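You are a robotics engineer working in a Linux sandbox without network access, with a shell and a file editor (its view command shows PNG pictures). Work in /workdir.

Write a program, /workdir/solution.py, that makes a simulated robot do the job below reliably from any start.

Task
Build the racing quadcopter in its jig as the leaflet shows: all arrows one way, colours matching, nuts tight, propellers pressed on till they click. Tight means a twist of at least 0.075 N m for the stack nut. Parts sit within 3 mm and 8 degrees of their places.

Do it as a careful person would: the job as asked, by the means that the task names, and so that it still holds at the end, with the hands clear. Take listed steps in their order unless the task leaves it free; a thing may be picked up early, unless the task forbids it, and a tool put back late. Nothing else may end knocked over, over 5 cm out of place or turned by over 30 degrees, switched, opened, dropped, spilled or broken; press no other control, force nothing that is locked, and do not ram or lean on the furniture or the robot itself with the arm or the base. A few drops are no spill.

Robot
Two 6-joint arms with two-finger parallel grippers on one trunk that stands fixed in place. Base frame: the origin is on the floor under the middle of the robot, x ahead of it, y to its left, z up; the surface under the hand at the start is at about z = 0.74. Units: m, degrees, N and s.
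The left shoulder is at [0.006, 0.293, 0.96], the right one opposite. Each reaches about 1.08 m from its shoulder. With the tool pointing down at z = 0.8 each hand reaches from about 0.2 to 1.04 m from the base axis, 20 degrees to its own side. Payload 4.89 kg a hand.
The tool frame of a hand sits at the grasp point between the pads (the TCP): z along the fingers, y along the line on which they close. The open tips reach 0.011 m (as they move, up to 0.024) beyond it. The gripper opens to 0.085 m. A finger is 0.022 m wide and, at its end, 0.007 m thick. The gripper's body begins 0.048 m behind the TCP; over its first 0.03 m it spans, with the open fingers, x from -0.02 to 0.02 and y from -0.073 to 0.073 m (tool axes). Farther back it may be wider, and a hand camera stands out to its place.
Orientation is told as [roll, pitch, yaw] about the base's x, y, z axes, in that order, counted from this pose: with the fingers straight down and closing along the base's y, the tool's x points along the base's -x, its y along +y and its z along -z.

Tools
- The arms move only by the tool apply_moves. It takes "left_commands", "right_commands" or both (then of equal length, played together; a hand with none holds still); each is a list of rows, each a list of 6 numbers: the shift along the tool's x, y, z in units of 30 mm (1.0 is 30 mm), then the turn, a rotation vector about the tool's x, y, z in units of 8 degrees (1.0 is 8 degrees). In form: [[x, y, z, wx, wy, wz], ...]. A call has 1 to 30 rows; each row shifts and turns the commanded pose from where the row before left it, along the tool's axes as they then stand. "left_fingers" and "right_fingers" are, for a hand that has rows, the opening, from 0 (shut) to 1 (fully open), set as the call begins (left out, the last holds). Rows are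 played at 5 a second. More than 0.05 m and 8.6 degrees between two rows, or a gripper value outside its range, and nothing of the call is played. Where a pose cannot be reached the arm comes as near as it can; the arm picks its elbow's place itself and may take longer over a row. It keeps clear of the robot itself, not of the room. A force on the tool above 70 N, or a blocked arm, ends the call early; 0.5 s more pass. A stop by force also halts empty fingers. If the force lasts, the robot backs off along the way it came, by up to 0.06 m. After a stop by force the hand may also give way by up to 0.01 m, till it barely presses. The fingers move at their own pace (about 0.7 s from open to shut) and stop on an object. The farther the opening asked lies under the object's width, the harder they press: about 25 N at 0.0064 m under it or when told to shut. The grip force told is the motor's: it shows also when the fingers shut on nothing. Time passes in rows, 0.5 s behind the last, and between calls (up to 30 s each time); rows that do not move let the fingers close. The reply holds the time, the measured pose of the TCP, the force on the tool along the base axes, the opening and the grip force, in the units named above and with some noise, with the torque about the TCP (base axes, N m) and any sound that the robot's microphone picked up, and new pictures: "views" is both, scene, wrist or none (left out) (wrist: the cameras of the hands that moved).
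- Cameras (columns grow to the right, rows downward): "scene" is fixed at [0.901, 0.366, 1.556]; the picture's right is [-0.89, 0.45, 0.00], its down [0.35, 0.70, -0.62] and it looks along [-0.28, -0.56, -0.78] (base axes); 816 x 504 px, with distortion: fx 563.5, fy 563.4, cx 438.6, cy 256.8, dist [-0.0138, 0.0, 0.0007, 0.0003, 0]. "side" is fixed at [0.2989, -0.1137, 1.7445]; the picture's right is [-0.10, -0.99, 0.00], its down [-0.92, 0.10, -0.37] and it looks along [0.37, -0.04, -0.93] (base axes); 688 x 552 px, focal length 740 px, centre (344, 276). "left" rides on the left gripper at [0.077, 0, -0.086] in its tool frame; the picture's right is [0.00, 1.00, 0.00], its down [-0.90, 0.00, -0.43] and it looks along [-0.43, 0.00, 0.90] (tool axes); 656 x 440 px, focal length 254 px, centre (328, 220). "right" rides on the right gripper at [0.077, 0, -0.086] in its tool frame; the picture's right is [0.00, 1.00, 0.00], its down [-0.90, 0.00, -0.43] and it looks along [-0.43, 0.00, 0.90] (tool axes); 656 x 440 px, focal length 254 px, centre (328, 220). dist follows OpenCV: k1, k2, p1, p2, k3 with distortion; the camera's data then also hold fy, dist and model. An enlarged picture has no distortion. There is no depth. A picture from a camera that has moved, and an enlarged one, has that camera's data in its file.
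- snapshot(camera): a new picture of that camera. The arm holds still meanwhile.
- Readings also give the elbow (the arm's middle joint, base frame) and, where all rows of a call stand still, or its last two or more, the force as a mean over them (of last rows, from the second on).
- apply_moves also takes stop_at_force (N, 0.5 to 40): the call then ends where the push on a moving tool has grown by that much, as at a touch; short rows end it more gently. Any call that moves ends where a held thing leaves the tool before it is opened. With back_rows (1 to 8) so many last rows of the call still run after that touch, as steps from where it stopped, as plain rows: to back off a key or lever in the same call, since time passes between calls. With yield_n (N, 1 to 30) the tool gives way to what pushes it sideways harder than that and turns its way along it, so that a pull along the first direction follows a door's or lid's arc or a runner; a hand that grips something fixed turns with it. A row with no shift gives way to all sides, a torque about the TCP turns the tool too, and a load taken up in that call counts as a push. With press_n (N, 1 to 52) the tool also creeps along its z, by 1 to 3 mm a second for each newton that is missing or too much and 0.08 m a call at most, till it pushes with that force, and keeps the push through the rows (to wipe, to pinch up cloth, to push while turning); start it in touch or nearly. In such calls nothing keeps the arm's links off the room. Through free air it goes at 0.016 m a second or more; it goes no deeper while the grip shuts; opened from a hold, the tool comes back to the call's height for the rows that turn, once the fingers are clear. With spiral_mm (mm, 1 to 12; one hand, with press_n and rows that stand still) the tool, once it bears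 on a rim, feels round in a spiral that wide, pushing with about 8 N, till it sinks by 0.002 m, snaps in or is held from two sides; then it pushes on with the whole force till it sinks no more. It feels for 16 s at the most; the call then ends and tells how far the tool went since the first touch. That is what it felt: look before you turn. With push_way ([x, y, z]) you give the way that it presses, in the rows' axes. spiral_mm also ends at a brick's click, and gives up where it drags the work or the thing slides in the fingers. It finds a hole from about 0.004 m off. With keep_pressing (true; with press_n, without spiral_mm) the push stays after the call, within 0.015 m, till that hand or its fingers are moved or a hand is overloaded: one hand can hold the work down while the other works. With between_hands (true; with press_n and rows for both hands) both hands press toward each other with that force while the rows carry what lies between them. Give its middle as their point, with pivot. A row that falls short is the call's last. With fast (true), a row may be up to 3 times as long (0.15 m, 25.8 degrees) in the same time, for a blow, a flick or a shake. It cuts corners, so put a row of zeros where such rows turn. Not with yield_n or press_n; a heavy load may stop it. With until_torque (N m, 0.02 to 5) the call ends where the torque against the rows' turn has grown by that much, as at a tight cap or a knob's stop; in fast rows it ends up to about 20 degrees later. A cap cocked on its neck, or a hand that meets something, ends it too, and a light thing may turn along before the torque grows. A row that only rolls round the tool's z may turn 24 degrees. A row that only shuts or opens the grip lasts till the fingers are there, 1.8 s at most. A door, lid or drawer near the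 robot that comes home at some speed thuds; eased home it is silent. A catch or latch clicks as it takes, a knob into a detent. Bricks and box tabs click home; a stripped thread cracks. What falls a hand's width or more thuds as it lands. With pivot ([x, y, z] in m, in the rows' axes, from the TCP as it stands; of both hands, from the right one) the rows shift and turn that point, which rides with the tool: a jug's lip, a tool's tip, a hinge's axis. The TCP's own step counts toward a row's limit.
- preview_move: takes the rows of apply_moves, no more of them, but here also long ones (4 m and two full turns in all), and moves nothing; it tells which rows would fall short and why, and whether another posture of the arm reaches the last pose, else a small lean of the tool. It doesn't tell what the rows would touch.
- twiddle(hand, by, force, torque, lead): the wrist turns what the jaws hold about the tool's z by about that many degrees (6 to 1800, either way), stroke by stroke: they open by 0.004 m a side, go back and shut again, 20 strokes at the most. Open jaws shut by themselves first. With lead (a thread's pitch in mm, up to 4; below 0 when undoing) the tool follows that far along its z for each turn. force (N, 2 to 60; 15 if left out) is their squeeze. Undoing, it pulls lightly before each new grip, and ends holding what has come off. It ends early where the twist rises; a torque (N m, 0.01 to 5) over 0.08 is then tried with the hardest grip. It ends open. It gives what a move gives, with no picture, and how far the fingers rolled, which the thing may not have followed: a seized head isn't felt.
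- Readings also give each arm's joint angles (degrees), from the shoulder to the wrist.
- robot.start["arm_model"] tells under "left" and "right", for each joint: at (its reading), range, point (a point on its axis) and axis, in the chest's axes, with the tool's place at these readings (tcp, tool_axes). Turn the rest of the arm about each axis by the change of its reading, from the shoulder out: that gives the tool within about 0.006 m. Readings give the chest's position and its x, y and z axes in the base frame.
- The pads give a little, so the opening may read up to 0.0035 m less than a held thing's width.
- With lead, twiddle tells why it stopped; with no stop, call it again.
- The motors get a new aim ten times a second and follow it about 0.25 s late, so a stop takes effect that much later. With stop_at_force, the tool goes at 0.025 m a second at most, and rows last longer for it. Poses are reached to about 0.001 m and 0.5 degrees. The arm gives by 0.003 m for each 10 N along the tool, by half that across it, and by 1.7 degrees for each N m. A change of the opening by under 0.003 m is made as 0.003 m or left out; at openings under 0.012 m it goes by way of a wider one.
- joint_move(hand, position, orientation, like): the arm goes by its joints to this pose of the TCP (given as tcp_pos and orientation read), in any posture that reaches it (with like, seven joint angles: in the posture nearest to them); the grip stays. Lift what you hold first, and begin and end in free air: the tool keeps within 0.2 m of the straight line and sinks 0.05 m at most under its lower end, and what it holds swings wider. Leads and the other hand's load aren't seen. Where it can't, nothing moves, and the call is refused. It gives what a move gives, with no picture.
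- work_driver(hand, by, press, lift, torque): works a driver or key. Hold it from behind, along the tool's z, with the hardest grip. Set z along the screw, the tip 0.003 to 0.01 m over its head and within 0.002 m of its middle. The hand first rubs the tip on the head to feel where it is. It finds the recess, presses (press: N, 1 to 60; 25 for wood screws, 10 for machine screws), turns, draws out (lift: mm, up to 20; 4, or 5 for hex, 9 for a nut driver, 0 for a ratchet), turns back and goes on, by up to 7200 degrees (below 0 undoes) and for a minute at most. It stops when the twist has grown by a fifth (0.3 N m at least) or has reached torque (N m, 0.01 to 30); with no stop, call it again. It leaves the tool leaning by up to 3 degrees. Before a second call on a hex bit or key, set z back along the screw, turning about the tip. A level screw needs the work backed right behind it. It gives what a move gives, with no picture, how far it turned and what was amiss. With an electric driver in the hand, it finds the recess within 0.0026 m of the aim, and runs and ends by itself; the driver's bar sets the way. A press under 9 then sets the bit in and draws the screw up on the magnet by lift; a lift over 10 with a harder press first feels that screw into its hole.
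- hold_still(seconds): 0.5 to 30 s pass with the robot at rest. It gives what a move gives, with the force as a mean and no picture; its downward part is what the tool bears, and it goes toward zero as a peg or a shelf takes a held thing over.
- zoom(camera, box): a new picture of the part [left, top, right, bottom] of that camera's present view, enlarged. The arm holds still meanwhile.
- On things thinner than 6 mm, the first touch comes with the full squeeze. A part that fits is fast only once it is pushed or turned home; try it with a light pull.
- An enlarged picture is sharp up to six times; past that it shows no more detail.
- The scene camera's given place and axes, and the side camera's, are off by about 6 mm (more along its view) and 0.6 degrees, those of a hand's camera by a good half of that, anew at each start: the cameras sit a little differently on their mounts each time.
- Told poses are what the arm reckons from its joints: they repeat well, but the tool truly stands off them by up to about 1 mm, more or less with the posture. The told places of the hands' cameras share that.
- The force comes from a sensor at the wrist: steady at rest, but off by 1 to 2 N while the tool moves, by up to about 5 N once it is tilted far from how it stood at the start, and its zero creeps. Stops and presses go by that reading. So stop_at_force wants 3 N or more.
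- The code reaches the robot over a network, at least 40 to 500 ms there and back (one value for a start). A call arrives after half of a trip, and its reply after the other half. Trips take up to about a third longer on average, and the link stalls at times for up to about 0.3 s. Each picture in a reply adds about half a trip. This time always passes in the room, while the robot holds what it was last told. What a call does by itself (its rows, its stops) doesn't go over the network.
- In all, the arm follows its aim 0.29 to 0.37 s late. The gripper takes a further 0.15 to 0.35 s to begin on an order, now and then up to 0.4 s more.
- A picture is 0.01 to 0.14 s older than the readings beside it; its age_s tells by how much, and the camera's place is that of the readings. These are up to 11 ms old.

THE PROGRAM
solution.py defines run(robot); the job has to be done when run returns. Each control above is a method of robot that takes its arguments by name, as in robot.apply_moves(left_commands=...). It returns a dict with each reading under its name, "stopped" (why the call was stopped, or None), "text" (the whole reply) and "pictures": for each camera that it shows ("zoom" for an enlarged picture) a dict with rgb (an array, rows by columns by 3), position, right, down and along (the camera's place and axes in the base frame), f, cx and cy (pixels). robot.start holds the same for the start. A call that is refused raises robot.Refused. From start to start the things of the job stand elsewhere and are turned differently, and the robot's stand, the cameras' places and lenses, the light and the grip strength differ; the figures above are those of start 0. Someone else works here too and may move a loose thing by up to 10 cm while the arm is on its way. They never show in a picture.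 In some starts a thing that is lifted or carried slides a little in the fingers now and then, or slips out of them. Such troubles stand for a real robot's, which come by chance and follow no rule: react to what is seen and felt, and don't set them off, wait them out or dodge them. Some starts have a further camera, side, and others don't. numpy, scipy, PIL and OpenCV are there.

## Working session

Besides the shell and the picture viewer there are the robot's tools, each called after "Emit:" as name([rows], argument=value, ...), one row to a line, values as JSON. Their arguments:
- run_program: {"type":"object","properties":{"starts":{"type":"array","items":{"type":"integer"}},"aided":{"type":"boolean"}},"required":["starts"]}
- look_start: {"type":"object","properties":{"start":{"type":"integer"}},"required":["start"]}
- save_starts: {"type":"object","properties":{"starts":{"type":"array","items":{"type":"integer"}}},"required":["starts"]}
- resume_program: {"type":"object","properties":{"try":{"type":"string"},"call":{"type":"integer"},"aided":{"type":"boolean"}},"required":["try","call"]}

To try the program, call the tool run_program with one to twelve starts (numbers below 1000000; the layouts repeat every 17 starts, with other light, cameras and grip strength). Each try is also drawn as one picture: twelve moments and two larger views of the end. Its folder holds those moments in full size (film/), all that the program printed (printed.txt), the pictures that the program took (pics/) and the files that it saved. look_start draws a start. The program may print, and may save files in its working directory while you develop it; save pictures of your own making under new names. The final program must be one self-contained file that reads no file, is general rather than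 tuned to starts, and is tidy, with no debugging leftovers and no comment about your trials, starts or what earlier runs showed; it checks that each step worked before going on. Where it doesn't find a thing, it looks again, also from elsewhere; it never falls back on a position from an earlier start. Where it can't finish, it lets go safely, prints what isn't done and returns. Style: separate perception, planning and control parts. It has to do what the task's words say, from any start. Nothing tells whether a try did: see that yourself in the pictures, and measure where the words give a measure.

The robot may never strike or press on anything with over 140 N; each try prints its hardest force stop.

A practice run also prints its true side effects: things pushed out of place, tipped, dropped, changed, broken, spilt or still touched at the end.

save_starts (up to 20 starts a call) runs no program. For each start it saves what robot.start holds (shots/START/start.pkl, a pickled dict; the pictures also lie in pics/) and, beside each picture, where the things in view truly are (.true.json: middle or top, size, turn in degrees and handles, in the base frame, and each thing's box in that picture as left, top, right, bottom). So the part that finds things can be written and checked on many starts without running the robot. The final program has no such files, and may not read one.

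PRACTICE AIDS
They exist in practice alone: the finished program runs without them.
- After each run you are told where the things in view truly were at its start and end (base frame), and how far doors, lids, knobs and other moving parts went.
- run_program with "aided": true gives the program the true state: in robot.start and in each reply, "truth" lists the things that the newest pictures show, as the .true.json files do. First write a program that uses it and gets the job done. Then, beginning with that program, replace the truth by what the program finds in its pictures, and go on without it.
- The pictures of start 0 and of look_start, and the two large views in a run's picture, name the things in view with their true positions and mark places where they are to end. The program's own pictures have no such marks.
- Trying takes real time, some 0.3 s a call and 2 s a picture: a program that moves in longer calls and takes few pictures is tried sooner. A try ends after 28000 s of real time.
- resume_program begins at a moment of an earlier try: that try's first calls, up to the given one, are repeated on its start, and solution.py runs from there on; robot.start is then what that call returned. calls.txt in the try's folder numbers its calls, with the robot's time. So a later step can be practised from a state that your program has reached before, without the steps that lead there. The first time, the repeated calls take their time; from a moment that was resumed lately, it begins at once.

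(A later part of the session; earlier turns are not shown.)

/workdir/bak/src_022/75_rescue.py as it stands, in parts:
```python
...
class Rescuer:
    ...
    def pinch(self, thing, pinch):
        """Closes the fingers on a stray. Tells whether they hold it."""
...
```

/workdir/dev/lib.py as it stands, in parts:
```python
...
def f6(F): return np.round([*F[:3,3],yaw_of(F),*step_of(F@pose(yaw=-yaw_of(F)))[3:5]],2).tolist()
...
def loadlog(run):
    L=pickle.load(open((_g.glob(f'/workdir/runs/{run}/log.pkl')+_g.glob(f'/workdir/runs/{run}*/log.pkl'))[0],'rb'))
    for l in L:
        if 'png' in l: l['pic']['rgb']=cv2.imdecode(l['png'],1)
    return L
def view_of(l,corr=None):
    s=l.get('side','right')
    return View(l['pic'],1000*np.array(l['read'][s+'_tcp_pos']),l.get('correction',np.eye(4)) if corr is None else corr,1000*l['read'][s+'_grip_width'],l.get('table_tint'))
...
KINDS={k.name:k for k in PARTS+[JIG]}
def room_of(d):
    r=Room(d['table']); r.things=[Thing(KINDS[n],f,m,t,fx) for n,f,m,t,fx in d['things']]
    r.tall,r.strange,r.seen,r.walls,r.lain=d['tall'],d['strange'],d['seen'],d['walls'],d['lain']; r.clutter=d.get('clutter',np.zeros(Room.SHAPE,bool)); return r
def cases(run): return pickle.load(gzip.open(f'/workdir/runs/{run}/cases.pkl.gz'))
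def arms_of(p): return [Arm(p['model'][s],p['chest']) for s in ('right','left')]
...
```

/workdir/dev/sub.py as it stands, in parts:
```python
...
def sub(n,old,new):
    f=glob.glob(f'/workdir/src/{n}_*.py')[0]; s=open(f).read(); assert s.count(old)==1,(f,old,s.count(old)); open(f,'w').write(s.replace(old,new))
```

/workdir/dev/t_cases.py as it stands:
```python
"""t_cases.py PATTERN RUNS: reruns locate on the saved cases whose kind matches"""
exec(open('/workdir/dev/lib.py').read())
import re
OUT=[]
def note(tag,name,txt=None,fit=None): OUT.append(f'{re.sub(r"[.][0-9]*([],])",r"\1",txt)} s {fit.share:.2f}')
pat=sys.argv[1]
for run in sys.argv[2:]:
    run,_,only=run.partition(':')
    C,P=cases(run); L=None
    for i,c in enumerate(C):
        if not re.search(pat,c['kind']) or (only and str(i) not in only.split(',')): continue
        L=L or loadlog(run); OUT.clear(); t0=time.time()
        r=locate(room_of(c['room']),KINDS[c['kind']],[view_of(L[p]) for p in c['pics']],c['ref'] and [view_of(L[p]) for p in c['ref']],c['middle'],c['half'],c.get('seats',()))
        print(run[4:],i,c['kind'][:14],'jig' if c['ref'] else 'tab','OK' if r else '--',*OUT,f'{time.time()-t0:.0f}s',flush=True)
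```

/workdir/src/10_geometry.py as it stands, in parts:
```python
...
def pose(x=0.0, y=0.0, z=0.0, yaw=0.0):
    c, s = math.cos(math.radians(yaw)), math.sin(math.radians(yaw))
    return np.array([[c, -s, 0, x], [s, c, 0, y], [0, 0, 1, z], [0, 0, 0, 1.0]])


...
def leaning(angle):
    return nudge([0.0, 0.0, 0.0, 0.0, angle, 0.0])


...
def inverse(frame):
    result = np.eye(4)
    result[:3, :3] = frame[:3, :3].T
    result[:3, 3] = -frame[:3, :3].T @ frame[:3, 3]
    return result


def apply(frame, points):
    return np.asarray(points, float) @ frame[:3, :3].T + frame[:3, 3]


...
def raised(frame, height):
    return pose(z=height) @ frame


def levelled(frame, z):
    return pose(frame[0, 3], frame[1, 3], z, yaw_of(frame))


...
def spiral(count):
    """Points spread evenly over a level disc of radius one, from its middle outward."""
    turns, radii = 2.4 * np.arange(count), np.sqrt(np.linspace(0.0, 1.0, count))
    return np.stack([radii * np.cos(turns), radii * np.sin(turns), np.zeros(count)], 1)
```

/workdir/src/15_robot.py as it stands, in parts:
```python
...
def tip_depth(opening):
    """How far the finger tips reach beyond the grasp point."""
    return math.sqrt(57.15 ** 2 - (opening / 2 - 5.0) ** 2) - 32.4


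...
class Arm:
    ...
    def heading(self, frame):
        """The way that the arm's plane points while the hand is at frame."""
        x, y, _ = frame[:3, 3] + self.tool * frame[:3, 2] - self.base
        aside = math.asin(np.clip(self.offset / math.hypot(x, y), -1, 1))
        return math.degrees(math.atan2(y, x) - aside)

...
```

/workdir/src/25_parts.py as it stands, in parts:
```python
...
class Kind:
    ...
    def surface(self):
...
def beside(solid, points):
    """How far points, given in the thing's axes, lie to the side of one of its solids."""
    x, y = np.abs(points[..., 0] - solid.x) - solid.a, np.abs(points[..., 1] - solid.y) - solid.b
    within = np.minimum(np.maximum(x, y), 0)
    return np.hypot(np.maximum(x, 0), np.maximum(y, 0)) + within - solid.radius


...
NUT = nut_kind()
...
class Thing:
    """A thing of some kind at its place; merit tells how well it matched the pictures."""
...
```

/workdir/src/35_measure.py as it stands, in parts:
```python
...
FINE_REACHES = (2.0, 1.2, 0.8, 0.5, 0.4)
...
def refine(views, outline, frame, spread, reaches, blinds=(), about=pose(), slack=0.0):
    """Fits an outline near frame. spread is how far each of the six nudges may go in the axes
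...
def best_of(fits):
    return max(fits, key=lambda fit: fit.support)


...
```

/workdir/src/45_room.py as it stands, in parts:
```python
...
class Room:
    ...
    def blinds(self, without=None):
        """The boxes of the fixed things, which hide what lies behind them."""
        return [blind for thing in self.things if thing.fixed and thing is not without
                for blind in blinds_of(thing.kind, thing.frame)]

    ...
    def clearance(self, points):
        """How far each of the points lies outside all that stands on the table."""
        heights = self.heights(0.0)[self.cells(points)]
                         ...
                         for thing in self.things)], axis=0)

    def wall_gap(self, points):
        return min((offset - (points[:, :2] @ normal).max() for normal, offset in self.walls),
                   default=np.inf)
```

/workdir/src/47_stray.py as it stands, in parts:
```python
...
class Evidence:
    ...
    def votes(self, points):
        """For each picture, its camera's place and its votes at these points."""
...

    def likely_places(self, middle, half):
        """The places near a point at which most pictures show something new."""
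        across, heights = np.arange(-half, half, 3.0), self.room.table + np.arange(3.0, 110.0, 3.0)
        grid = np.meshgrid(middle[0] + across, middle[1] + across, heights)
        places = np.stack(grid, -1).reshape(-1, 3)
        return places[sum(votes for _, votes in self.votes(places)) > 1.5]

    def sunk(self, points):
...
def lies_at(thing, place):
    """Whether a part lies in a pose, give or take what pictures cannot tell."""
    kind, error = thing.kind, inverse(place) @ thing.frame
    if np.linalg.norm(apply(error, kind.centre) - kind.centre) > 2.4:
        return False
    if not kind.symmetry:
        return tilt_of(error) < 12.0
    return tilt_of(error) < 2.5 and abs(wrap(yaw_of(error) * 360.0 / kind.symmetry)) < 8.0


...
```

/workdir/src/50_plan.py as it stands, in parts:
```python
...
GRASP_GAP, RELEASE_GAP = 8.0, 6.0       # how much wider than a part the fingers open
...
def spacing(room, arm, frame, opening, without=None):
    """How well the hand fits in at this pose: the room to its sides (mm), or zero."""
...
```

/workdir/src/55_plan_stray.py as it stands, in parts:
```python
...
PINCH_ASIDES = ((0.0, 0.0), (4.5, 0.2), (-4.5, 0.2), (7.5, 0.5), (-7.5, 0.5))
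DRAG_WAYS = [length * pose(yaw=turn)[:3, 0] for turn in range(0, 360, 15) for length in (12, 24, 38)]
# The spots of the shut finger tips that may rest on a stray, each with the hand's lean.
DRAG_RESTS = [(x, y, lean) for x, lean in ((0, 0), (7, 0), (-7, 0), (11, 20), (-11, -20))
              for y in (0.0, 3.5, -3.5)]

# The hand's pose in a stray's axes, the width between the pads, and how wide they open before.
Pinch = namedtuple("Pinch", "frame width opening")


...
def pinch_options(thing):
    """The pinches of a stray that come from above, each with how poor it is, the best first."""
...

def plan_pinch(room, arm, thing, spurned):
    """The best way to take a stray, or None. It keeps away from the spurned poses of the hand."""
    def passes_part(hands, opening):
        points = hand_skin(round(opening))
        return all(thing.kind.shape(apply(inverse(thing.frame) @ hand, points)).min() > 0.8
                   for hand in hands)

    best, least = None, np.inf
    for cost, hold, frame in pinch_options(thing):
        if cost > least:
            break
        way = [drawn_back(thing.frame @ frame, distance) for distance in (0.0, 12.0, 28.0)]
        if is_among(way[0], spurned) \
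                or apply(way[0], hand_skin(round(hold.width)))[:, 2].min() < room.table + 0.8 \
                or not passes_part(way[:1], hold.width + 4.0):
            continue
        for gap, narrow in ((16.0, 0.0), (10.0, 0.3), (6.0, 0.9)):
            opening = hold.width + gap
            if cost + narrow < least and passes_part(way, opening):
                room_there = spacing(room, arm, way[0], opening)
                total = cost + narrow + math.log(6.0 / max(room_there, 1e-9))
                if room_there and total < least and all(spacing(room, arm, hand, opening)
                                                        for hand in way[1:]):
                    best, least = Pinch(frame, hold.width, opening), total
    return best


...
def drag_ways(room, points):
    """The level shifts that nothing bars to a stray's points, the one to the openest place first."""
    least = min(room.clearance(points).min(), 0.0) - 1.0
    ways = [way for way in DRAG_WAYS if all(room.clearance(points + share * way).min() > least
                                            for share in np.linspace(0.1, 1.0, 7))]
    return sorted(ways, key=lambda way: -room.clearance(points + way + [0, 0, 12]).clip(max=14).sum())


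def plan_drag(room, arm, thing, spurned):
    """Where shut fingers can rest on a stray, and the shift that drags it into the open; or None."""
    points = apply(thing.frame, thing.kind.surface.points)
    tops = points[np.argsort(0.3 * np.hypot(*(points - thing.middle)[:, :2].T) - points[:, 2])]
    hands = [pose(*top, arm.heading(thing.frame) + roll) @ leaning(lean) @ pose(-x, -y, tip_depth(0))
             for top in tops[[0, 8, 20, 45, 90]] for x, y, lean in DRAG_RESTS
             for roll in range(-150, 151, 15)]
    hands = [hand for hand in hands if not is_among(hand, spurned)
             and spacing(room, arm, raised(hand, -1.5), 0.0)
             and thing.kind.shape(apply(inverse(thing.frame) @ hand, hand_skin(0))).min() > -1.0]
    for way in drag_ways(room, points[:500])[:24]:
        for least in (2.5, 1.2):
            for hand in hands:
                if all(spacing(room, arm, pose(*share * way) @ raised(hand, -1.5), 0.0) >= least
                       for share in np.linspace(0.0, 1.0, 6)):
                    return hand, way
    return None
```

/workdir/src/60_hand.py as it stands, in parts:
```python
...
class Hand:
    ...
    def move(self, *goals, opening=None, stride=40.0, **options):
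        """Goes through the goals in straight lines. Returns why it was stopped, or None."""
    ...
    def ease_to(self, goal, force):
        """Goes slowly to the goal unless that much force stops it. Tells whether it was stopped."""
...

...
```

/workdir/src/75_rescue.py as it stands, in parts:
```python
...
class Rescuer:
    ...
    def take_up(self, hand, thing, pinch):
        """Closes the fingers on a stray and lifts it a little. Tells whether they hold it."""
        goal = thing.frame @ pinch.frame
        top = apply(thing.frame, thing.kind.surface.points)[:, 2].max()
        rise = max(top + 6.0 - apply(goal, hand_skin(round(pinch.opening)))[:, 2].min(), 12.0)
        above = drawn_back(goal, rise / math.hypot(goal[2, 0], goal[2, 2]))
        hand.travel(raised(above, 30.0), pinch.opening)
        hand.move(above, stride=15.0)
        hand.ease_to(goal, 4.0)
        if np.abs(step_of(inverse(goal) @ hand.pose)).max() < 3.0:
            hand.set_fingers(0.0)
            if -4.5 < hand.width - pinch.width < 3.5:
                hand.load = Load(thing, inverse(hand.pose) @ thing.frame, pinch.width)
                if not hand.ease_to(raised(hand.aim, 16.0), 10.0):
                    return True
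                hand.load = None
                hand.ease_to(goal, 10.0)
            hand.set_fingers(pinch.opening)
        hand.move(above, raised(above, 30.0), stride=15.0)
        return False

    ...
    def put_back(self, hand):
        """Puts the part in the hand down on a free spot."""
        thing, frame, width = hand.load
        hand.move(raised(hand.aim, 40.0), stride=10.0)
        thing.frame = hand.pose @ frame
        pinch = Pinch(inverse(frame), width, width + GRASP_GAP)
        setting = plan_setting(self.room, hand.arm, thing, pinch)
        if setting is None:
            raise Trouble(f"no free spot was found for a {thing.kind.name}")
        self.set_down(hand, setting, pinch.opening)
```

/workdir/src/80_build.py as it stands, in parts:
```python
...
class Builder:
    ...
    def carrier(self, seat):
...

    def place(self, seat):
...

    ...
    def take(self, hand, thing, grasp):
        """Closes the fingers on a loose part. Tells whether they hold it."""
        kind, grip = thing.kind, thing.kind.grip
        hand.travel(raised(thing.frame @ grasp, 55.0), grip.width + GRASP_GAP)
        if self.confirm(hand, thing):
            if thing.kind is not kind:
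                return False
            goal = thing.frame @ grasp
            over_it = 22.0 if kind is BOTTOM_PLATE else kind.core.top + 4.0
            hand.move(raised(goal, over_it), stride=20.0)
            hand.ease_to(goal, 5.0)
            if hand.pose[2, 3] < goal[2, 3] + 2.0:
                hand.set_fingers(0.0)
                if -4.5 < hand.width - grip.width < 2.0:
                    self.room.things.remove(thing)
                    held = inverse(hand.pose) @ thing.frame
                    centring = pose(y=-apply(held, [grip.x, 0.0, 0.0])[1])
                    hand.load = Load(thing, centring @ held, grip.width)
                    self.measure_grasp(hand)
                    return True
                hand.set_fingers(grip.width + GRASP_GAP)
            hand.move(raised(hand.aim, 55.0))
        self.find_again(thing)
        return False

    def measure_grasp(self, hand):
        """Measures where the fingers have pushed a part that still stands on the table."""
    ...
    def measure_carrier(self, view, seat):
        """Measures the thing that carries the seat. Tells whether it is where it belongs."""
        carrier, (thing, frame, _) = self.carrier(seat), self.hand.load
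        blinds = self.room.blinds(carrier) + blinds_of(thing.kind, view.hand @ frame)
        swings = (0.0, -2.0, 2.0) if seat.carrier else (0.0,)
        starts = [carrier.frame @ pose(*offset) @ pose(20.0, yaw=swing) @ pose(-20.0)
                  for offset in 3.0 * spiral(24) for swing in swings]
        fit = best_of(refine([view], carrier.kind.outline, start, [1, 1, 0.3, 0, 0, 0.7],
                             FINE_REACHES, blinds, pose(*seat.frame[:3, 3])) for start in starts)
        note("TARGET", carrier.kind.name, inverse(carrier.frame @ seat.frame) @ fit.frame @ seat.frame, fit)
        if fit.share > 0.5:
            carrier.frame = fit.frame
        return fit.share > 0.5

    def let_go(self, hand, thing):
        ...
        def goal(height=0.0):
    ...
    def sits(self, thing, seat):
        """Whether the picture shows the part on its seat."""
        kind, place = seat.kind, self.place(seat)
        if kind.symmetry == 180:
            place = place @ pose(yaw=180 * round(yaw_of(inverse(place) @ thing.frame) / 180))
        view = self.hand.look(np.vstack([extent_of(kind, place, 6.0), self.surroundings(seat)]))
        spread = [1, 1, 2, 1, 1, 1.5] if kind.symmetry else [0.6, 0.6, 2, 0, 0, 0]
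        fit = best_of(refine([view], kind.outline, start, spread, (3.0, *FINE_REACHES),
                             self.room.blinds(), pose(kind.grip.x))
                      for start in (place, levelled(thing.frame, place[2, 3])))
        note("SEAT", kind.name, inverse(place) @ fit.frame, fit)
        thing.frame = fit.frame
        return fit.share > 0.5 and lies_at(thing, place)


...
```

View /tmp/m.png

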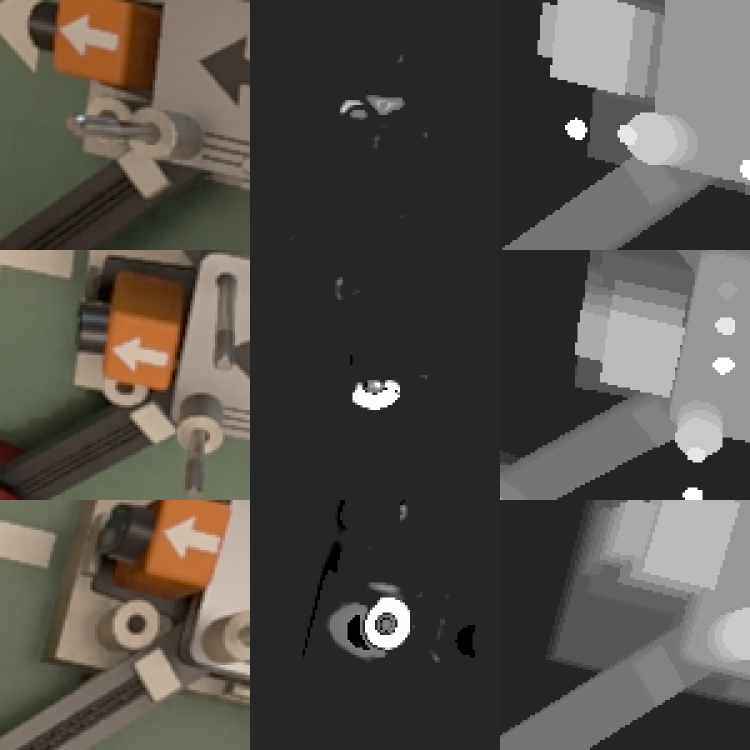

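```bash
cd /workdir; cp -r src bak/src_030; cat dev/sub.py; cat > /tmp/p.py <<'E'
exec(open('dev/sub.py').read())
sub('47','''        return places[sum(votes for _, votes in self.votes(places)) > 1.5]
''','''        total = sum(votes for _, votes in self.votes(places))
        return places[total > np.clip(np.partition(total, -60)[-60], 0.6, 1.5)]
''')
sub('47','"""The places near a point at which most pictures show something new."""','"""The places near a point at which the pictures most agree in showing something new."""')
E
python3 /tmp/p.py; export OMP_NUM_THREADS=1 OPENBLAS_NUM_THREADS=1; python3 dev/t_cases.py sleeve 030_start73:5,17,26; sed -n 1,112p src/25_parts.py
```

```text
import glob
def sub(n,old,new):
    f=glob.glob(f'/workdir/src/{n}_*.py')[0]; s=open(f).read(); assert s.count(old)==1,(f,old,s.count(old)); open(f,'w').write(s.replace(old,new))
start73 5 spacer sleeve jig OK [724, -326, 774, -16, -172, 49] tilt 179 edges 0.32 filled 0.02 before 0.31 s 0.90 5s
start73 17 spacer sleeve jig OK [724, -326, 762, -177, -2, 0] tilt 2 edges 0.30 filled 0.04 before 0.30 s 0.88 5s
start73 26 spacer sleeve jig OK [724, -326, 772, 171, -119, 49] tilt 129 edges 0.24 filled 0.07 before 0.29 s 0.89 6s
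# ======================================================================================
# The kit: each thing's outline, its solids and how it is held, with z = 0 on its underside
# ======================================================================================

CORNERS = [(1, 1), (1, -1), (-1, -1), (-1, 1)]
SCREWS = [(20.0 * a, 20.0 * b) for a, b in CORNERS]
SCREW_TOP = 52.6
JIG_BED = 21.4
MOTOR_AT, MOTOR_TOP, SHAFT_TOP = 110.3, 22.9, 30.3
SCREW_HOLE = (28.3, 0.0, 0.0)       # in a motor arm

# The paints at their fullest: the logarithms of red and of blue against green.
PAINTS = {"red": (1.3, -0.1), "blue": (-0.45, 0.75), "purple": (1.1, 1.55), "orange": (0.85, -1.05),
          "green": (-0.76, -0.48), "pale green": (-0.3, -0.22), "grey": (0.07, -0.12)}

# An upright prism: a box of half sizes a and b round (x, y), grown by radius.
Solid = namedtuple("Solid", "x y a b radius foot top")
# The pads close across width at x, their tips at that height, with the hand at one of the turns.
Grip = namedtuple("Grip", "x width height turns")
ANY_TURN, SQUARE_TURNS = tuple(range(-180, 180, 15)), (0, 90, 180, -90)
ALONG_EDGE = (0.0, -15.0, 15.0)
# A way to pinch a part that lies anyhow: the pads close along the y of frame, across width.
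Hold = namedtuple("Hold", "frame width")
# Points all over a thing in no order, their outward normals, and the thing's whole area.
Surface = namedtuple("Surface", "points normals area")


class Kind:
    """A kind of thing. It looks the same again after a turn by symmetry (0 for any turn).

    Its solids enclose it. Its body, where given, is its exact shape in solids, and blades tells
    how far points lie outside the rest of it."""

    def __init__(self, name, colour, outline, solids, symmetry, grip=None, holds=(), underside=(),
                 body=None, blades=None):
        self.name, self.colour, self.outline, self.solids = name, colour, outline, solids
        self.symmetry, self.grip, self.holds = symmetry, grip, holds
        self.underside, self.body, self.blades = underside, body or solids, blades

    def shape(self, points):
        """How far points lie outside it; below zero they are inside."""
        distance = outside(self.body, points)
        return np.minimum(distance, self.blades(points)) if self.blades else distance

    @cached_property
    def core(self):
        """Its stoutest solid."""
        return max(self.solids, key=girth)

    @cached_property
    def centre(self):
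        return np.array([self.core.x, 0.0, (self.core.foot + self.core.top) / 2])

    @cached_property
    def reach(self):
        """How far it reaches from its centre."""
        return float(np.linalg.norm(self.surface.points - self.centre, axis=1).max())

    @cached_property
    def bounds(self):
        """How far it reaches along each of its axes."""
        return np.abs(extent_of(self, np.eye(4))).max(0)

    @cached_property
    def all_round(self):
        """Its outline as seen from any side."""
        marks = picked(self.outline.edges, np.abs(self.outline.edges.side) != NEAR)
        rims = joined([chain(rim_of(solid), solid.foot, solid.top) for solid in self.body])
        outward = np.cross(rims.tangents, [0, 0, 1.0])
        rims = picked(rims, self.shape(rims.points + 0.5 * outward) > 0.2)
        rods = [(s.x, s.y, s.radius, s.foot, s.top) for s in self.body if not s.a]
        return Outline([marks, rims, *self.underside], rods, self.shape)

    @cached_property
    def surface(self):
        corners, gap = extent_of(self, np.eye(4)), 0.7
        axes = [np.arange(low - 1.0, high + 1.0, gap)
                for low, high in zip(corners.min(0), corners.max(0))]
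        points = np.stack(np.meshgrid(*axes), -1).reshape(-1, 3)
        points = points[np.abs(self.shape(points)) < gap / 2]
        normals = unit(np.stack([self.shape(points + way) - self.shape(points - way)
                                 for way in 0.1 * np.eye(3)], 1))
        points -= normals * self.shape(points)[:, None]
        outer = np.flatnonzero(self.shape(points + 0.5 * normals) > 0.2)
        chosen = np.random.default_rng(0).permutation(outer)[:1600]
        return Surface(points[chosen], normals[chosen], len(outer) * gap ** 2)


def girth(solid):
    """The radius of the largest circle that fits into a solid."""
    return min(solid.a, solid.b) + solid.radius


def beside(solid, points):
    """How far points, given in the thing's axes, lie to the side of one of its solids."""
    x, y = np.abs(points[..., 0] - solid.x) - solid.a, np.abs(points[..., 1] - solid.y) - solid.b
    within = np.minimum(np.maximum(x, y), 0)
    return np.hypot(np.maximum(x, 0), np.maximum(y, 0)) + within - solid.radius


def outside(solids, points):
    """How far points lie outside the solids; below zero they are inside."""
    z = points[..., 2]
    return np.min([np.maximum(beside(solid, points), np.maximum(solid.foot - z, z - solid.top))
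                   for solid in solids], axis=0)


def rim_of(solid):
    """The corners of a solid's rim, once round and back to the first."""
    count = max(1, round(solid.radius / 2))
    corners = [(solid.x + a * solid.a + solid.radius * math.cos(turn),
                solid.y + b * solid.b + solid.radius * math.sin(turn))
```

```bash
cd /workdir; cat > /tmp/p.py <<'E'
exec(open('dev/sub.py').read())
sub('45','''    def wall_gap(self, points):
''','''    def overhang(self, points):
        """How far the points reach in under the things; below zero they all lie in the open."""
        least = np.inf
        for thing in self.things:
            local = apply(inverse(thing.frame), points)
            for solid in thing.kind.solids:
                least = beside(solid, local[local[:, 2] < solid.foot - 0.5]).min(initial=least)
        return -least

    def wall_gap(self, points):
''')
sub('55','''DRAG_WAYS = [length * pose(yaw=turn)[:3, 0] for turn in range(0, 360, 15) for length in (12, 24, 38)]
''','''LEVEL_WAYS = [size * pose(yaw=turn)[:3, 0] for turn in range(0, 360, 15) for size in (12, 24, 38)]
''')
sub('55','''def plan_pinch(room, arm, thing, spurned):
''','''def exits(room, thing):
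    """The ways to bring a part out from under what overhangs it, the best first.

    Each is a row of shifts, a little up and then level; an empty one if it lies in the open."""
    points = apply(thing.frame, thing.kind.surface.points[:600])
    if room.overhang(points) < -1.0:
        return [[]]
    least, options = min(room.clearance(points).min(), 0.0) - 1.0, []
    for way, rise in itertools.product([np.zeros(3), *LEVEL_WAYS], (3.0, 10.0, 20.0)):
        up, left = np.array([0.0, 0.0, rise]), room.overhang(points + way + [0.0, 0.0, rise - 3.0])
        shifts = [*np.linspace(up / 3, up, 3), *np.linspace(up + way / 6, up + way, 6)]
        if left < 1.2 and all(room.clearance(points + shift).min() > least for shift in shifts):
            options.append((10.0 * max(left, -3.0) + np.linalg.norm(way) + rise, shifts))
    return [shifts for _, shifts in sorted(options, key=lambda option: option[0])[:20]]


def plan_exit(room, arm, hand, width, ways):
    """The hand's poses along the first of a part's exits that has room for the hand, or None."""
    rows = ([pose(*shift) @ hand for shift in shifts] for shifts in ways)
    return next((row for row in rows if all(spacing(room, arm, at, width) for at in row)), None)


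def plan_pinch(room, arm, thing, spurned):
''')
sub('55','''    best, least = None, np.inf
    for cost, hold, frame in pinch_options(thing):
        if cost > least:
''','''    best, least, ways_out = None, np.inf, exits(room, thing)
    for cost, hold, frame in pinch_options(thing) if ways_out else ():
        if cost > least:
''')
sub('55','''                if room_there and total < least and all(spacing(room, arm, hand, opening)
                                                        for hand in way[1:]):
                    best, least = Pinch(frame, hold.width, opening), total
''','''                if room_there and total < least \\
                        and all(spacing(room, arm, hand, opening) for hand in way[1:]):
                    way_out = plan_exit(room, arm, way[0], hold.width, ways_out)
                    if way_out is not None:
                        best, least = Pinch(frame, hold.width, opening, way_out), total
''')
sub('55','''# The hand's pose in a stray's axes, the width between the pads, and how wide they open before.
Pinch = namedtuple("Pinch", "frame width opening")
''','''# The hand's pose in a stray's axes, the width between the pads, how wide they open before, and the
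# hand's poses on its way out.
Pinch = namedtuple("Pinch", "frame width opening way_out")
''')
sub('55','''    """The level shifts that nothing bars to a stray's points, the one to the openest place first."""
    least = min(room.clearance(points).min(), 0.0) - 1.0
    ways = [way for way in DRAG_WAYS if all(room.clearance(points + share * way).min() > least
                                            for share in np.linspace(0.1, 1.0, 7))]
    return sorted(ways, key=lambda way: -room.clearance(points + way + [0, 0, 12]).clip(max=14).sum())
''','''    """The level shifts that nothing bars to a stray's points, the one to the most room first."""
    def cramp(way):
        free = room.clearance(points + way + [0.0, 0.0, 12.0]).clip(max=14.0).mean()
        return 0.3 * max(room.overhang(points + way), 0.0) - free

    least = min(room.clearance(points).min(), 0.0) - 1.0
    return sorted((way for way in LEVEL_WAYS
                   if all(room.clearance(points + share * way).min() > least
                          for share in np.linspace(0.1, 1.0, 7))), key=cramp)
''')
sub('55','''    """Where shut fingers can rest on a stray, and the shift that drags it into the open; or None."""
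''','''    """Where shut fingers can rest on a stray, and the shift that drags it out; or None."""
''')
sub('55','''    hands = [pose(*top, arm.heading(thing.frame) + roll) @ leaning(lean) @ pose(-x, -y, tip_depth(0))
             for top in tops[[0, 8, 20, 45, 90]] for x, y, lean in DRAG_RESTS
''','''    heading = arm.heading(thing.frame)
    hands = [pose(*top, heading + roll) @ leaning(lean) @ pose(-x, -y, tip_depth(0.0))
             for top in tops[[0, 8, 20, 45, 90]] for x, y, lean in DRAG_RESTS
''')
sub('75','''                if not hand.ease_to(raised(hand.aim, 16.0), 10.0):
                    return True
                hand.load = None
                hand.ease_to(goal, 10.0)
''','''                way_out = pinch.way_out or [goal]
                if not hand.move(*way_out, raised(way_out[-1], 16.0), stride=4.0, stop_at_force=8.0):
                    return True
                hand.load = None
                hand.ease_to(raised(hand.aim, goal[2, 3] - hand.aim[2, 3]), 8.0)
                above = hand.aim @ inverse(goal) @ above
''')
sub('75','pinch = Pinch(inverse(frame), width, width + GRASP_GAP)','pinch = Pinch(inverse(frame), width, width + GRASP_GAP, [])')
sub('80','''                    self.measure_grasp(hand)
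                    return True
''','''                    self.measure_grasp(hand)
                    ways = exits(self.room, thing)
                    way_out = plan_exit(self.room, hand.arm, hand.aim, grip.width, ways) or []
                    hand.move(*way_out, stride=4.0, stop_at_force=8.0)
                    return True
''')
sub('80','''        fit = best_of(refine([view], carrier.kind.outline, start, [1, 1, 0.3, 0, 0, 0.7],
                             FINE_REACHES, blinds, pose(*seat.frame[:3, 3])) for start in starts)
''','''        spread = [1, 1, 0.3 if seat.carrier else 0.8, 0, 0, 0.7]
        fit = best_of(refine([view], carrier.kind.outline, start, spread, FINE_REACHES, blinds,
                             pose(*seat.frame[:3, 3])) for start in starts)
''')
sub('80','''            carrier.frame = fit.frame
        return fit.share > 0.5
''','''            carrier.frame = levelled(fit.frame, carrier.frame[2, 3])
        return fit.share > 0.5
''')
E
python3 /tmp/p.py; grep -n "twidd" runs/0[23][0-9]_*/trace.txt | grep -o "w=[0-9.]*" | sort | uniq -c; grep -h "twidd" runs/028_*/trace.txt | head -3 | cut -c150-420; cat dev/trace.py | head -60
```

```text
      4 w=23.4
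      6 w=23.5
      3 w=23.6
      3 w=23.7
      2 w=23.8
      1 w=24.0
     30 w=24.3
     50 w=24.4
     11 w=24.5
      1 w=24.6
     21 w=24.7
     69 w=24.8
     26 w=24.9
     40 w=25.0
      3 w=25.2
, -0.2, -0.8] w=25.0 g=0.1 fingers rolled: 720.0 strokes: 5
 -0.6, -0.9] w=25.0 g=0.1 fingers rolled: 720.0 strokes: 5
-0.6, -1.2] w=25.0 g=0.1 fingers rolled: 668.0 strokes: 6 stopped: the twist at the wrist rose to the torque asked for
import pickle as _pk, time as _tm, os as _os
_TF=open('trace.txt','w')
def _tr(*a): print(*a,file=_TF,flush=True)
_LOG=[]; _call=Link.call; _H={}; _hi=Hand.__init__
def _hinit(self,link,side,room): _hi(self,link,side,room); _H[side]=self
Hand.__init__=_hinit
_X=0; _N=[0]
def _traced(self,name,**a):
    r=_call(self,name,**a); _N[0]+=1
    h='left' if ('left_commands' in a or a.get('camera')=='left' or a.get('hand')=='left') else 'right'
    if name in('zoom','snapshot'):
        p=list(r['pictures'].values())[0]
        _LOG.append(dict(n=_N[0],side=h,pic={k:v for k,v in p.items() if k!='rgb'},png=cv2.imencode('.png',p['rgb'])[1],width=_H[h].width,correction=_H[h].correction.copy(),table_tint=_H[h].table_tint,read={k:v for k,v in self.readings.items() if k not in('pictures','arm_model','text')}))
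        _tr(f'  #{_N[0]} pic{len(_LOG)-1} {h} f={p["f"]}')
    else:
        H=_H[h]; P=H.pose
        std=('time','left_','right_','chest','left joints','right joints')
        extra=[l for l in r['text'].splitlines() if not l.startswith(std)]
        o={k:v for k,v in a.items() if not k.endswith('commands')}
        _tr(f'  #{_N[0]} t={r.get("time")} {name[:5]} {h[0]} {len(a.get(h+"_commands",[]))} {({k:(round(v,3) if isinstance(v,float) else v) for k,v in o.items()}) or ""} p={np.round(P[:3,3],1).tolist()} o={H.reading("orientation")} F={H.reading("contact_force")} w={H.width:.1f} g={H.reading("grasp_force")}',*([x[:110] for x in extra]))
    return r
Link.call=_traced
def _save(): _pk.dump(_LOG,open('log.pkl','wb'))
def f6(F): return np.round([*F[:3,3],yaw_of(F),*step_of(F@pose(yaw=-yaw_of(F)))[3:5]],2).tolist()
def note(tag,name,F=None,fit=None):
    _tr(tag,name,f6(F) if isinstance(F,np.ndarray) and F.shape==(4,4) else F,*([f'share {fit.share:.2f} sup {fit.support}'] if fit else []))
_run=run
def run(robot):
    t0=_tm.time()
    try: _run(robot)
    finally: _save(); _tr('real',round(_tm.time()-t0))
```

```bash
cd /workdir; cat > /tmp/p.py <<'E'
exec(open('dev/sub.py').read())
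sub('47','''    if np.linalg.norm(apply(error, kind.centre) - kind.centre) > 2.4:
        return False
''','''    offset = apply(error, kind.centre) - kind.centre
    if np.hypot(*offset[:2]) > 4.5 or abs(offset[2]) > 2.4:
        return False
''')
sub('80','''        fit = best_of(refine([view], kind.outline, start, spread, (3.0, *FINE_REACHES),
                             self.room.blinds(), pose(kind.grip.x))
                      for start in (place, levelled(thing.frame, place[2, 3])))
''','''        starts = [levelled(thing.frame, place[2, 3]),
                  *(place @ pose(*offset) for offset in 3.5 * spiral(12))]
        fit = best_of(refine([view], kind.outline, start, spread, (3.0, *FINE_REACHES),
                             self.room.blinds(), pose(kind.grip.x)) for start in starts)
''')
E
python3 /tmp/p.py; grep -n "def spiral" -A6 src/10_geometry.py; cat > /tmp/a.py <<'E'
exec(open('/workdir/dev/lib.py').read())
L=loadlog('030_start60'); C,P=cases('030_start60'); r=room_of(C[-1]['room']); place=C[-1]['seats'][0]; v=view_of(L[278])
f=best_of(refine([v],NUT.outline,place@pose(*o),[.6,.6,2,0,0,0],(3.,*FINE_REACHES),r.blinds()) for o in 3.5*spiral(12)); print(f6(inverse(place)@f.frame),f[1:])
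A=None
for run in ('030_start74','030_start60','030_start75','030_start73'):
    C,P=cases(run)
    for i,p in enumerate(P):
        r=room_of(p['room']); th=Thing(KINDS[p['kind']],p['frame']); t0=time.time()
        o=r.overhang(apply(th.frame,th.kind.surface.points[:600]))
        if o<-1: continue
        e=exits(r,th); t1=time.time(); arm=arms_of(p)[0]; pin=plan_pinch(r,arm,th,p['spurned'])
        print(run,i,p['kind'],'overhang %.1f'%o,len(e),e[0][-1].round() if e else None,'%.1fs'%(t1-t0),pin and (pin.way_out[-1]-th.frame@pin.frame)[:3,3].round(),'%.1fs'%(time.time()-t1),flush=True)
E
export OMP_NUM_THREADS=1 OPENBLAS_NUM_THREADS=1; python3 /tmp/a.py
```

```text
68:def spiral(count):
69-    """Points spread evenly over a level disc of radius one, from its middle outward."""
70-    turns, radii = 2.4 * np.arange(count), np.sqrt(np.linspace(0.0, 1.0, count))
71-    return np.stack([radii * np.cos(turns), radii * np.sin(turns), np.zeros(count)], 1)
[-0.43, 3.44, 1.4, 0.0, 0.0, 0.0] (0.9078947368421053, 58)
030_start74 7 red propeller overhang 1.3 20 [ 3. 12.  3.] 0.8s [-6. 10. 10.] 1.7s
030_start74 8 blue propeller overhang 1.0 20 [-12.   0.   3.] 1.9s None 3.8s
030_start74 9 blue propeller overhang 7.4 20 [-17. -17.   3.] 0.9s [-24.   0.  10.] 2.0s
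030_start60 3 spacer sleeve overhang 0.4 20 [ 0.  0. 10.] 2.3s None 21.1s
030_start75 12 red propeller overhang 5.1 20 [-12.   3.   3.] 1.1s None 3.2s
030_start75 13 red propeller overhang 7.4 20 [10.  6.  3.] 1.7s None 1.7s
030_start75 14 red propeller overhang 1.0 20 [12.  0.  3.] 2.1s None 2.8s
```

```bash
cd /workdir; grep -A1 -E "^PLAN red propeller 1[234]" runs/030_start75/trace.txt | cut -c1-100; python3 dev/build.py | tail -5; awk 'length>100{print FILENAME": "FNR}' solution.py; python3 dev/build.py dev/trace.py dev/x_cases.py dev/x_drop.py dev/x_nook.py | tail -3; cat dev/x_drop.py
```

```text
PLAN red propeller 12
DRAG red propeller right [799.45, -250.15, 785.77, -147.22, 0.0, 0.0] [38.0, 0.0, 0.0]
--
PLAN red propeller 13
DRAG red propeller right [819.68, -248.43, 785.24, -143.37, 0.0, 0.0] [24.0, 0.0, 0.0]
--
PLAN red propeller 14
DRAG red propeller right [831.29, -248.07, 779.93, -127.89, 0.0, 0.0] [12.0, 0.0, 0.0]
built 2666 lines
unused: ['motor_arm_kind'] []
solution.py: 2264
built 2792 lines
# practice only: lets parts fall at random moments of their carry
_P_DROP=0.25
_D=dict(rng=None,plan=None,done=set())
_put_on=Builder.put_on; _play=Hand.play
def _put(self,seat,turn):
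    if _D['rng'] is None: _D['rng']=np.random.default_rng(int(self.link.robot.start['pictures']['scene']['rgb'].sum()))
    n=len(self.fitted); r=_D['rng']
    if n not in _D['done']:
        _D['done'].add(n)
        if r.random()<(_P_DROP if seat.kind not in (NUT,SLEEVE) else .2): _D['plan']=[0 if r.random()<.3 else 1, min(1.,r.uniform(.25,1.3))]
    try: return _put_on(self,seat,turn)
    finally: _D['plan']=None
def _pl(self,steps,opening=None,**o):
    p=_D['plan']
    if p and self.load:
        if p[0]: p[0]-=1
        else:
            _D['plan']=None; k=max(0,round(p[1]*len(steps))-2)
            if k: _play(self,steps[:k])
            thing,frame,width=self.load; self.load=None
            _play(self,(steps[k:k+3]+[np.zeros(6)]*3)[:3],width+6.)
            thing.frame=self.pose@frame; note('DROP',thing.kind.name,f'{p[1]:.2f}')
            self.move(raised(self.aim,60.)); raise Slip(thing)
    return _play(self,steps,opening,**o)
Builder.put_on=_put; Hand.play=_pl
```

```bash
cd /workdir; cat > /tmp/p.py <<'E'
exec(open('dev/sub.py').read())
sub('75','''                way_out = pinch.way_out or [goal]
                if not hand.move(*way_out, raised(way_out[-1], 16.0), stride=4.0, stop_at_force=8.0):
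                    return True
''','''                clear = raised([goal, *pinch.way_out][-1], 16.0)
                if not hand.move(*pinch.way_out, clear, stride=4.0, stop_at_force=8.0):
                    return True
''')
E
python3 /tmp/p.py; python3 dev/build.py | tail -5; awk 'length>100{print FILENAME": "FNR}' solution.py; python3 dev/build.py dev/trace.py dev/x_cases.py dev/x_drop.py dev/x_nook.py | tail -3; grep -n "def path" -A16 src/15_robot.py
```

```text
built 2666 lines
unused: ['motor_arm_kind'] []
built 2792 lines
118:    def path(self, start, goal, stride):
119-        """Poses from start to goal, with the wrist rolling the way that its joint allows."""
120-        def parts(frame):
121-            lean = frame @ pose(yaw=-yaw_of(frame))
122-            return np.append(step_of(lean), self.heading(frame) + self.roll(frame))
123-
124-        a, b = parts(start), parts(goal)
125-        turn = np.linalg.norm(b[3:6] - a[3:6]) + abs(b[6] - a[6])
126-        count = max(1, math.ceil(np.linalg.norm(b[:3] - a[:3]) / stride), math.ceil(turn / 8.0))
127-        between = [a + (b - a) * (index + 1) / count for index in range(count)]
128-        return [nudge(values[:6]) @ pose(yaw=values[6]) for values in between]
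```

Emit:
run_program(starts=[76,77,78,79])

```text
start 76: the program ran to its end; ended at 2735 s after 1061 calls; force stops 0; side effects: none; picture: runs/031_start76/film.png
truly, at the start (base frame, m): bottom plate middle [0.82, -0.171, 0.766], turned -93.0 degrees; motor arm middle [0.492, -0.098, 0.755], turned 155.0 degrees; spacer sleeve middle [0.643, -0.035, 0.746], turned -51.0 degrees; motor arm middle [0.677, 0.178, 0.755], turned -30.0 degrees; spacer sleeve middle [0.69, 0.082, 0.746], turned -5.0 degrees; motor arm middle [0.901, 0.158, 0.755], turned -43.0 degrees; spacer sleeve middle [0.754, 0.053, 0.746], turned -145.0 degrees; motor arm middle [0.929, 0.015, 0.755], turned 6.0 degrees; spacer sleeve middle [0.629, -0.002, 0.746], turned -177.0 degrees; speed controller middle [0.745, -0.039, 0.744], turned 98.0 degrees; flight controller middle [0.777, -0.317, 0.746], turned 103.0 degrees; top plate middle [0.718, -0.397, 0.747], turned -88.0 degrees; push-on propeller middle [0.479, -0.304, 0.746], turned -69.0 degrees; stack nut middle [0.599, -0.055, 0.746], turned 61.0 degrees; push-on propeller middle [0.474, -0.398, 0.746], turned -54.0 degrees; stack nut middle [0.803, -0.526, 0.746], turned 178.0 degrees
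truly, at the end (base frame, m): bottom plate middle [0.664, -0.184, 0.788], turned -103.0 degrees; motor arm middle [0.699, -0.235, 0.78], turned -58.0 degrees; spacer sleeve middle [0.641, -0.198, 0.784], turned -80.0 degrees; motor arm middle [0.611, -0.215, 0.78], turned -149.0 degrees; spacer sleeve middle [0.689, -0.167, 0.784], turned -26.0 degrees; motor arm middle [0.632, -0.127, 0.78], turned 120.0 degrees; spacer sleeve middle [0.65, -0.159, 0.784], turned -159.0 degrees; motor arm middle [0.718, -0.149, 0.78], turned 31.0 degrees; spacer sleeve middle [0.68, -0.206, 0.784], turned -175.0 degrees; speed controller middle [0.665, -0.182, 0.774], turned -103.0 degrees; flight controller middle [0.665, -0.182, 0.796], turned -103.0 degrees; top plate middle [0.665, -0.182, 0.799], turned -102.0 degrees; push-on propeller middle [0.723, -0.275, 0.795], turned -58.0 degrees; stack nut middle [0.689, -0.167, 0.814], turned -8.0 degrees; push-on propeller middle [0.571, -0.239, 0.795], turned 31.0 degrees; stack nut middle [0.641, -0.197, 0.814], turned -165.0 degrees
Stopped by Trouble('a fallen red propeller could not be stood up'). Not fitted: red propeller, blue propeller.

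start 77: the program ran to its end; ended at 2695 s after 1135 calls; force stops 0; side effects: none; picture: runs/031_start77/film.png
truly, at the start (base frame, m): bottom plate middle [0.818, -0.223, 0.766], turned -92.0 degrees; motor arm middle [0.565, 0.004, 0.755], turned -79.0 degrees; spacer sleeve middle [0.509, -0.249, 0.746], turned 32.0 degrees; motor arm middle [0.68, 0.047, 0.755], turned 177.0 degrees; spacer sleeve middle [0.798, 0.042, 0.746], turned -54.0 degrees; motor arm middle [0.874, 0.043, 0.755], turned -58.0 degrees; spacer sleeve middle [0.786, -0.113, 0.746], turned -14.0 degrees; motor arm middle [0.676, -0.1, 0.755], turned 111.0 degrees; spacer sleeve middle [0.632, 0.095, 0.746], turned 145.0 degrees; speed controller middle [0.944, -0.07, 0.744], turned -89.0 degrees; flight controller middle [0.678, -0.441, 0.746], turned 109.0 degrees; top plate middle [0.773, -0.483, 0.747], turned 17.0 degrees; push-on propeller middle [0.506, -0.614, 0.746], turned -43.0 degrees; stack nut middle [0.48, -0.363, 0.746], turned 85.0 degrees; push-on propeller middle [0.479, -0.469, 0.746], turned -22.0 degrees; stack nut middle [0.634, -0.512, 0.746], turned -35.0 degrees
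truly, at the end (base frame, m): bottom plate middle [0.664, -0.284, 0.788], turned -102.0 degrees; motor arm middle [0.699, -0.335, 0.78], turned -58.0 degrees; spacer sleeve middle [0.679, -0.305, 0.784], turned -23.0 degrees; motor arm middle [0.717, -0.248, 0.78], turned 32.0 degrees; spacer sleeve middle [0.649, -0.258, 0.784], turned -80.0 degrees; motor arm middle [0.631, -0.228, 0.78], turned 122.0 degrees; spacer sleeve middle [0.641, -0.297, 0.784], turned -27.0 degrees; motor arm middle [0.611, -0.315, 0.78], turned -147.0 degrees; spacer sleeve middle [0.687, -0.266, 0.784], turned 54.0 degrees; speed controller middle [0.664, -0.282, 0.774], turned -102.0 degrees; flight controller middle [0.664, -0.282, 0.796], turned -102.0 degrees; top plate middle [0.664, -0.282, 0.799], turned -102.0 degrees; push-on propeller middle [0.724, -0.375, 0.795], turned -58.0 degrees; stack nut middle [0.68, -0.305, 0.814], turned 89.0 degrees; push-on propeller middle [0.572, -0.34, 0.795], turned 32.0 degrees; stack nut middle [0.64, -0.297, 0.814], turned -10.0 degrees

start 78: the program ran to its end; ended at 846 s after 443 calls; force stops 0; side effects: none; picture: runs/031_start78/film.png
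truly, at the start (base frame, m): bottom plate middle [0.89, -0.124, 0.766], turned -91.0 degrees; motor arm middle [0.645, 0.001, 0.755], turned -85.0 degrees; spacer sleeve middle [0.589, -0.203, 0.746], turned -154.0 degrees; motor arm middle [0.771, -0.002, 0.755], turned 128.0 degrees; spacer sleeve middle [0.747, -0.348, 0.746], turned -150.0 degrees; motor arm middle [0.887, 0.025, 0.755], turned 73.0 degrees; spacer sleeve middle [0.969, -0.049, 0.746], turned 1.0 degrees; motor arm middle [0.854, 0.151, 0.755], turned 179.0 degrees; spacer sleeve middle [0.694, 0.091, 0.746], turned -54.0 degrees; speed controller middle [0.615, -0.351, 0.744], turned 163.0 degrees; flight controller middle [0.847, -0.31, 0.746], turned -117.0 degrees; top plate middle [0.833, -0.599, 0.747], turned 115.0 degrees; push-on propeller middle [0.423, -0.38, 0.746], turned -154.0 degrees; stack nut middle [0.853, -0.48, 0.746], turned -45.0 degrees; push-on propeller middle [0.449, -0.521, 0.746], turned 38.0 degrees; stack nut middle [0.753, -0.44, 0.746], turned 73.0 degrees
truly, at the end (base frame, m): bottom plate middle [0.714, -0.234, 0.788], turned -103.0 degrees; motor arm middle [0.749, -0.285, 0.78], turned -58.0 degrees; spacer sleeve middle [0.589, -0.203, 0.746], turned -154.0 degrees; motor arm middle [0.662, -0.266, 0.78], turned -146.0 degrees; spacer sleeve middle [0.747, -0.348, 0.746], turned -150.0 degrees; motor arm middle [0.681, -0.178, 0.78], turned 122.0 degrees; spacer sleeve middle [0.969, -0.049, 0.746], turned 1.0 degrees; motor arm middle [0.769, -0.197, 0.78], turned 33.0 degrees; spacer sleeve middle [0.694, 0.091, 0.746], turned -54.0 degrees; speed controller middle [0.718, -0.191, 0.792], turned -118.0 degrees; flight controller middle [0.847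, -0.31, 0.746], turned -117.0 degrees; top plate middle [0.833, -0.599, 0.747], turned 115.0 degrees; push-on propeller middle [0.423, -0.38, 0.746], turned -154.0 degrees; stack nut middle [0.853, -0.48, 0.746], turned -45.0 degrees; push-on propeller middle [0.449, -0.521, 0.746], turned 38.0 degrees; stack nut middle [0.753, -0.44, 0.746], turned 73.0 degrees
Stopped by Trouble('a speed controller was not found'). Not fitted: speed controller, spacer sleeve, spacer sleeve, spacer sleeve, spacer sleeve, flight controller, top plate, stack nut, stack nut, stack nut, stack nut, red propeller, blue propeller, red propeller, blue propeller.

start 79: the program ran to its end; ended at 3837 s after 1609 calls; force stops 0; side effects: none; picture: runs/031_start79/film.png
truly, at the start (base frame, m): bottom plate middle [0.897, -0.18, 0.766], turned -96.0 degrees; motor arm middle [0.582, 0.019, 0.755], turned 54.0 degrees; spacer sleeve middle [0.669, 0.05, 0.746], turned -114.0 degrees; motor arm middle [0.781, 0.013, 0.755], turned 174.0 degrees; spacer sleeve middle [0.746, -0.091, 0.746], turned 87.0 degrees; motor arm middle [0.931, -0.007, 0.755], turned 176.0 degrees; spacer sleeve middle [0.767, -0.412, 0.746], turned 178.0 degrees; motor arm middle [0.953, 0.107, 0.755], turned 171.0 degrees; spacer sleeve middle [0.628, -0.153, 0.746], turned -67.0 degrees; speed controller middle [0.848, -0.319, 0.744], turned -101.0 degrees; flight controller middle [0.854, -0.425, 0.746], turned -106.0 degrees; top plate middle [0.882, -0.631, 0.747], turned -168.0 degrees; push-on propeller middle [0.551, -0.304, 0.746], turned 98.0 degrees; stack nut middle [0.576, -0.521, 0.746], turned 122.0 degrees; push-on propeller middle [0.456, -0.378, 0.746], turned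 105.0 degrees; stack nut middle [0.588, -0.575, 0.746], turned -35.0 degrees
truly, at the end (base frame, m): bottom plate middle [0.73, -0.185, 0.782], turned -123.0 degrees; motor arm middle [0.744, -0.245, 0.786], turned -77.0 degrees; spacer sleeve middle [0.703, -0.189, 0.782], turned -163.0 degrees; motor arm middle [0.668, -0.2, 0.781], turned -165.0 degrees; spacer sleeve middle [0.737, -0.21, 0.783], turned 53.0 degrees; motor arm middle [0.718, -0.124, 0.764], turned 101.0 degrees; spacer sleeve middle [0.758, -0.178, 0.775], turned -46.0 degrees; motor arm middle [0.792, -0.173, 0.765], turned 10.0 degrees; spacer sleeve middle [0.725, -0.156, 0.773], turned 39.0 degrees; speed controller middle [0.73, -0.185, 0.768], turned -123.0 degrees; flight controller middle [0.732, -0.181, 0.789], turned -123.0 degrees; top plate middle [0.732, -0.18, 0.793], turned -123.0 degrees; push-on propeller middle [0.756, -0.287, 0.809], turned -77.0 degrees; stack nut middle [0.706, -0.183, 0.81], turned -79.0 degrees; push-on propeller middle [0.624, -0.209, 0.8], turned -166.0 degrees; stack nut middle [0.761, -0.172, 0.803], turned -23.0 degrees
Stopped by Trouble('a blue propeller could not be fitted'). Not fitted: blue propeller.
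```

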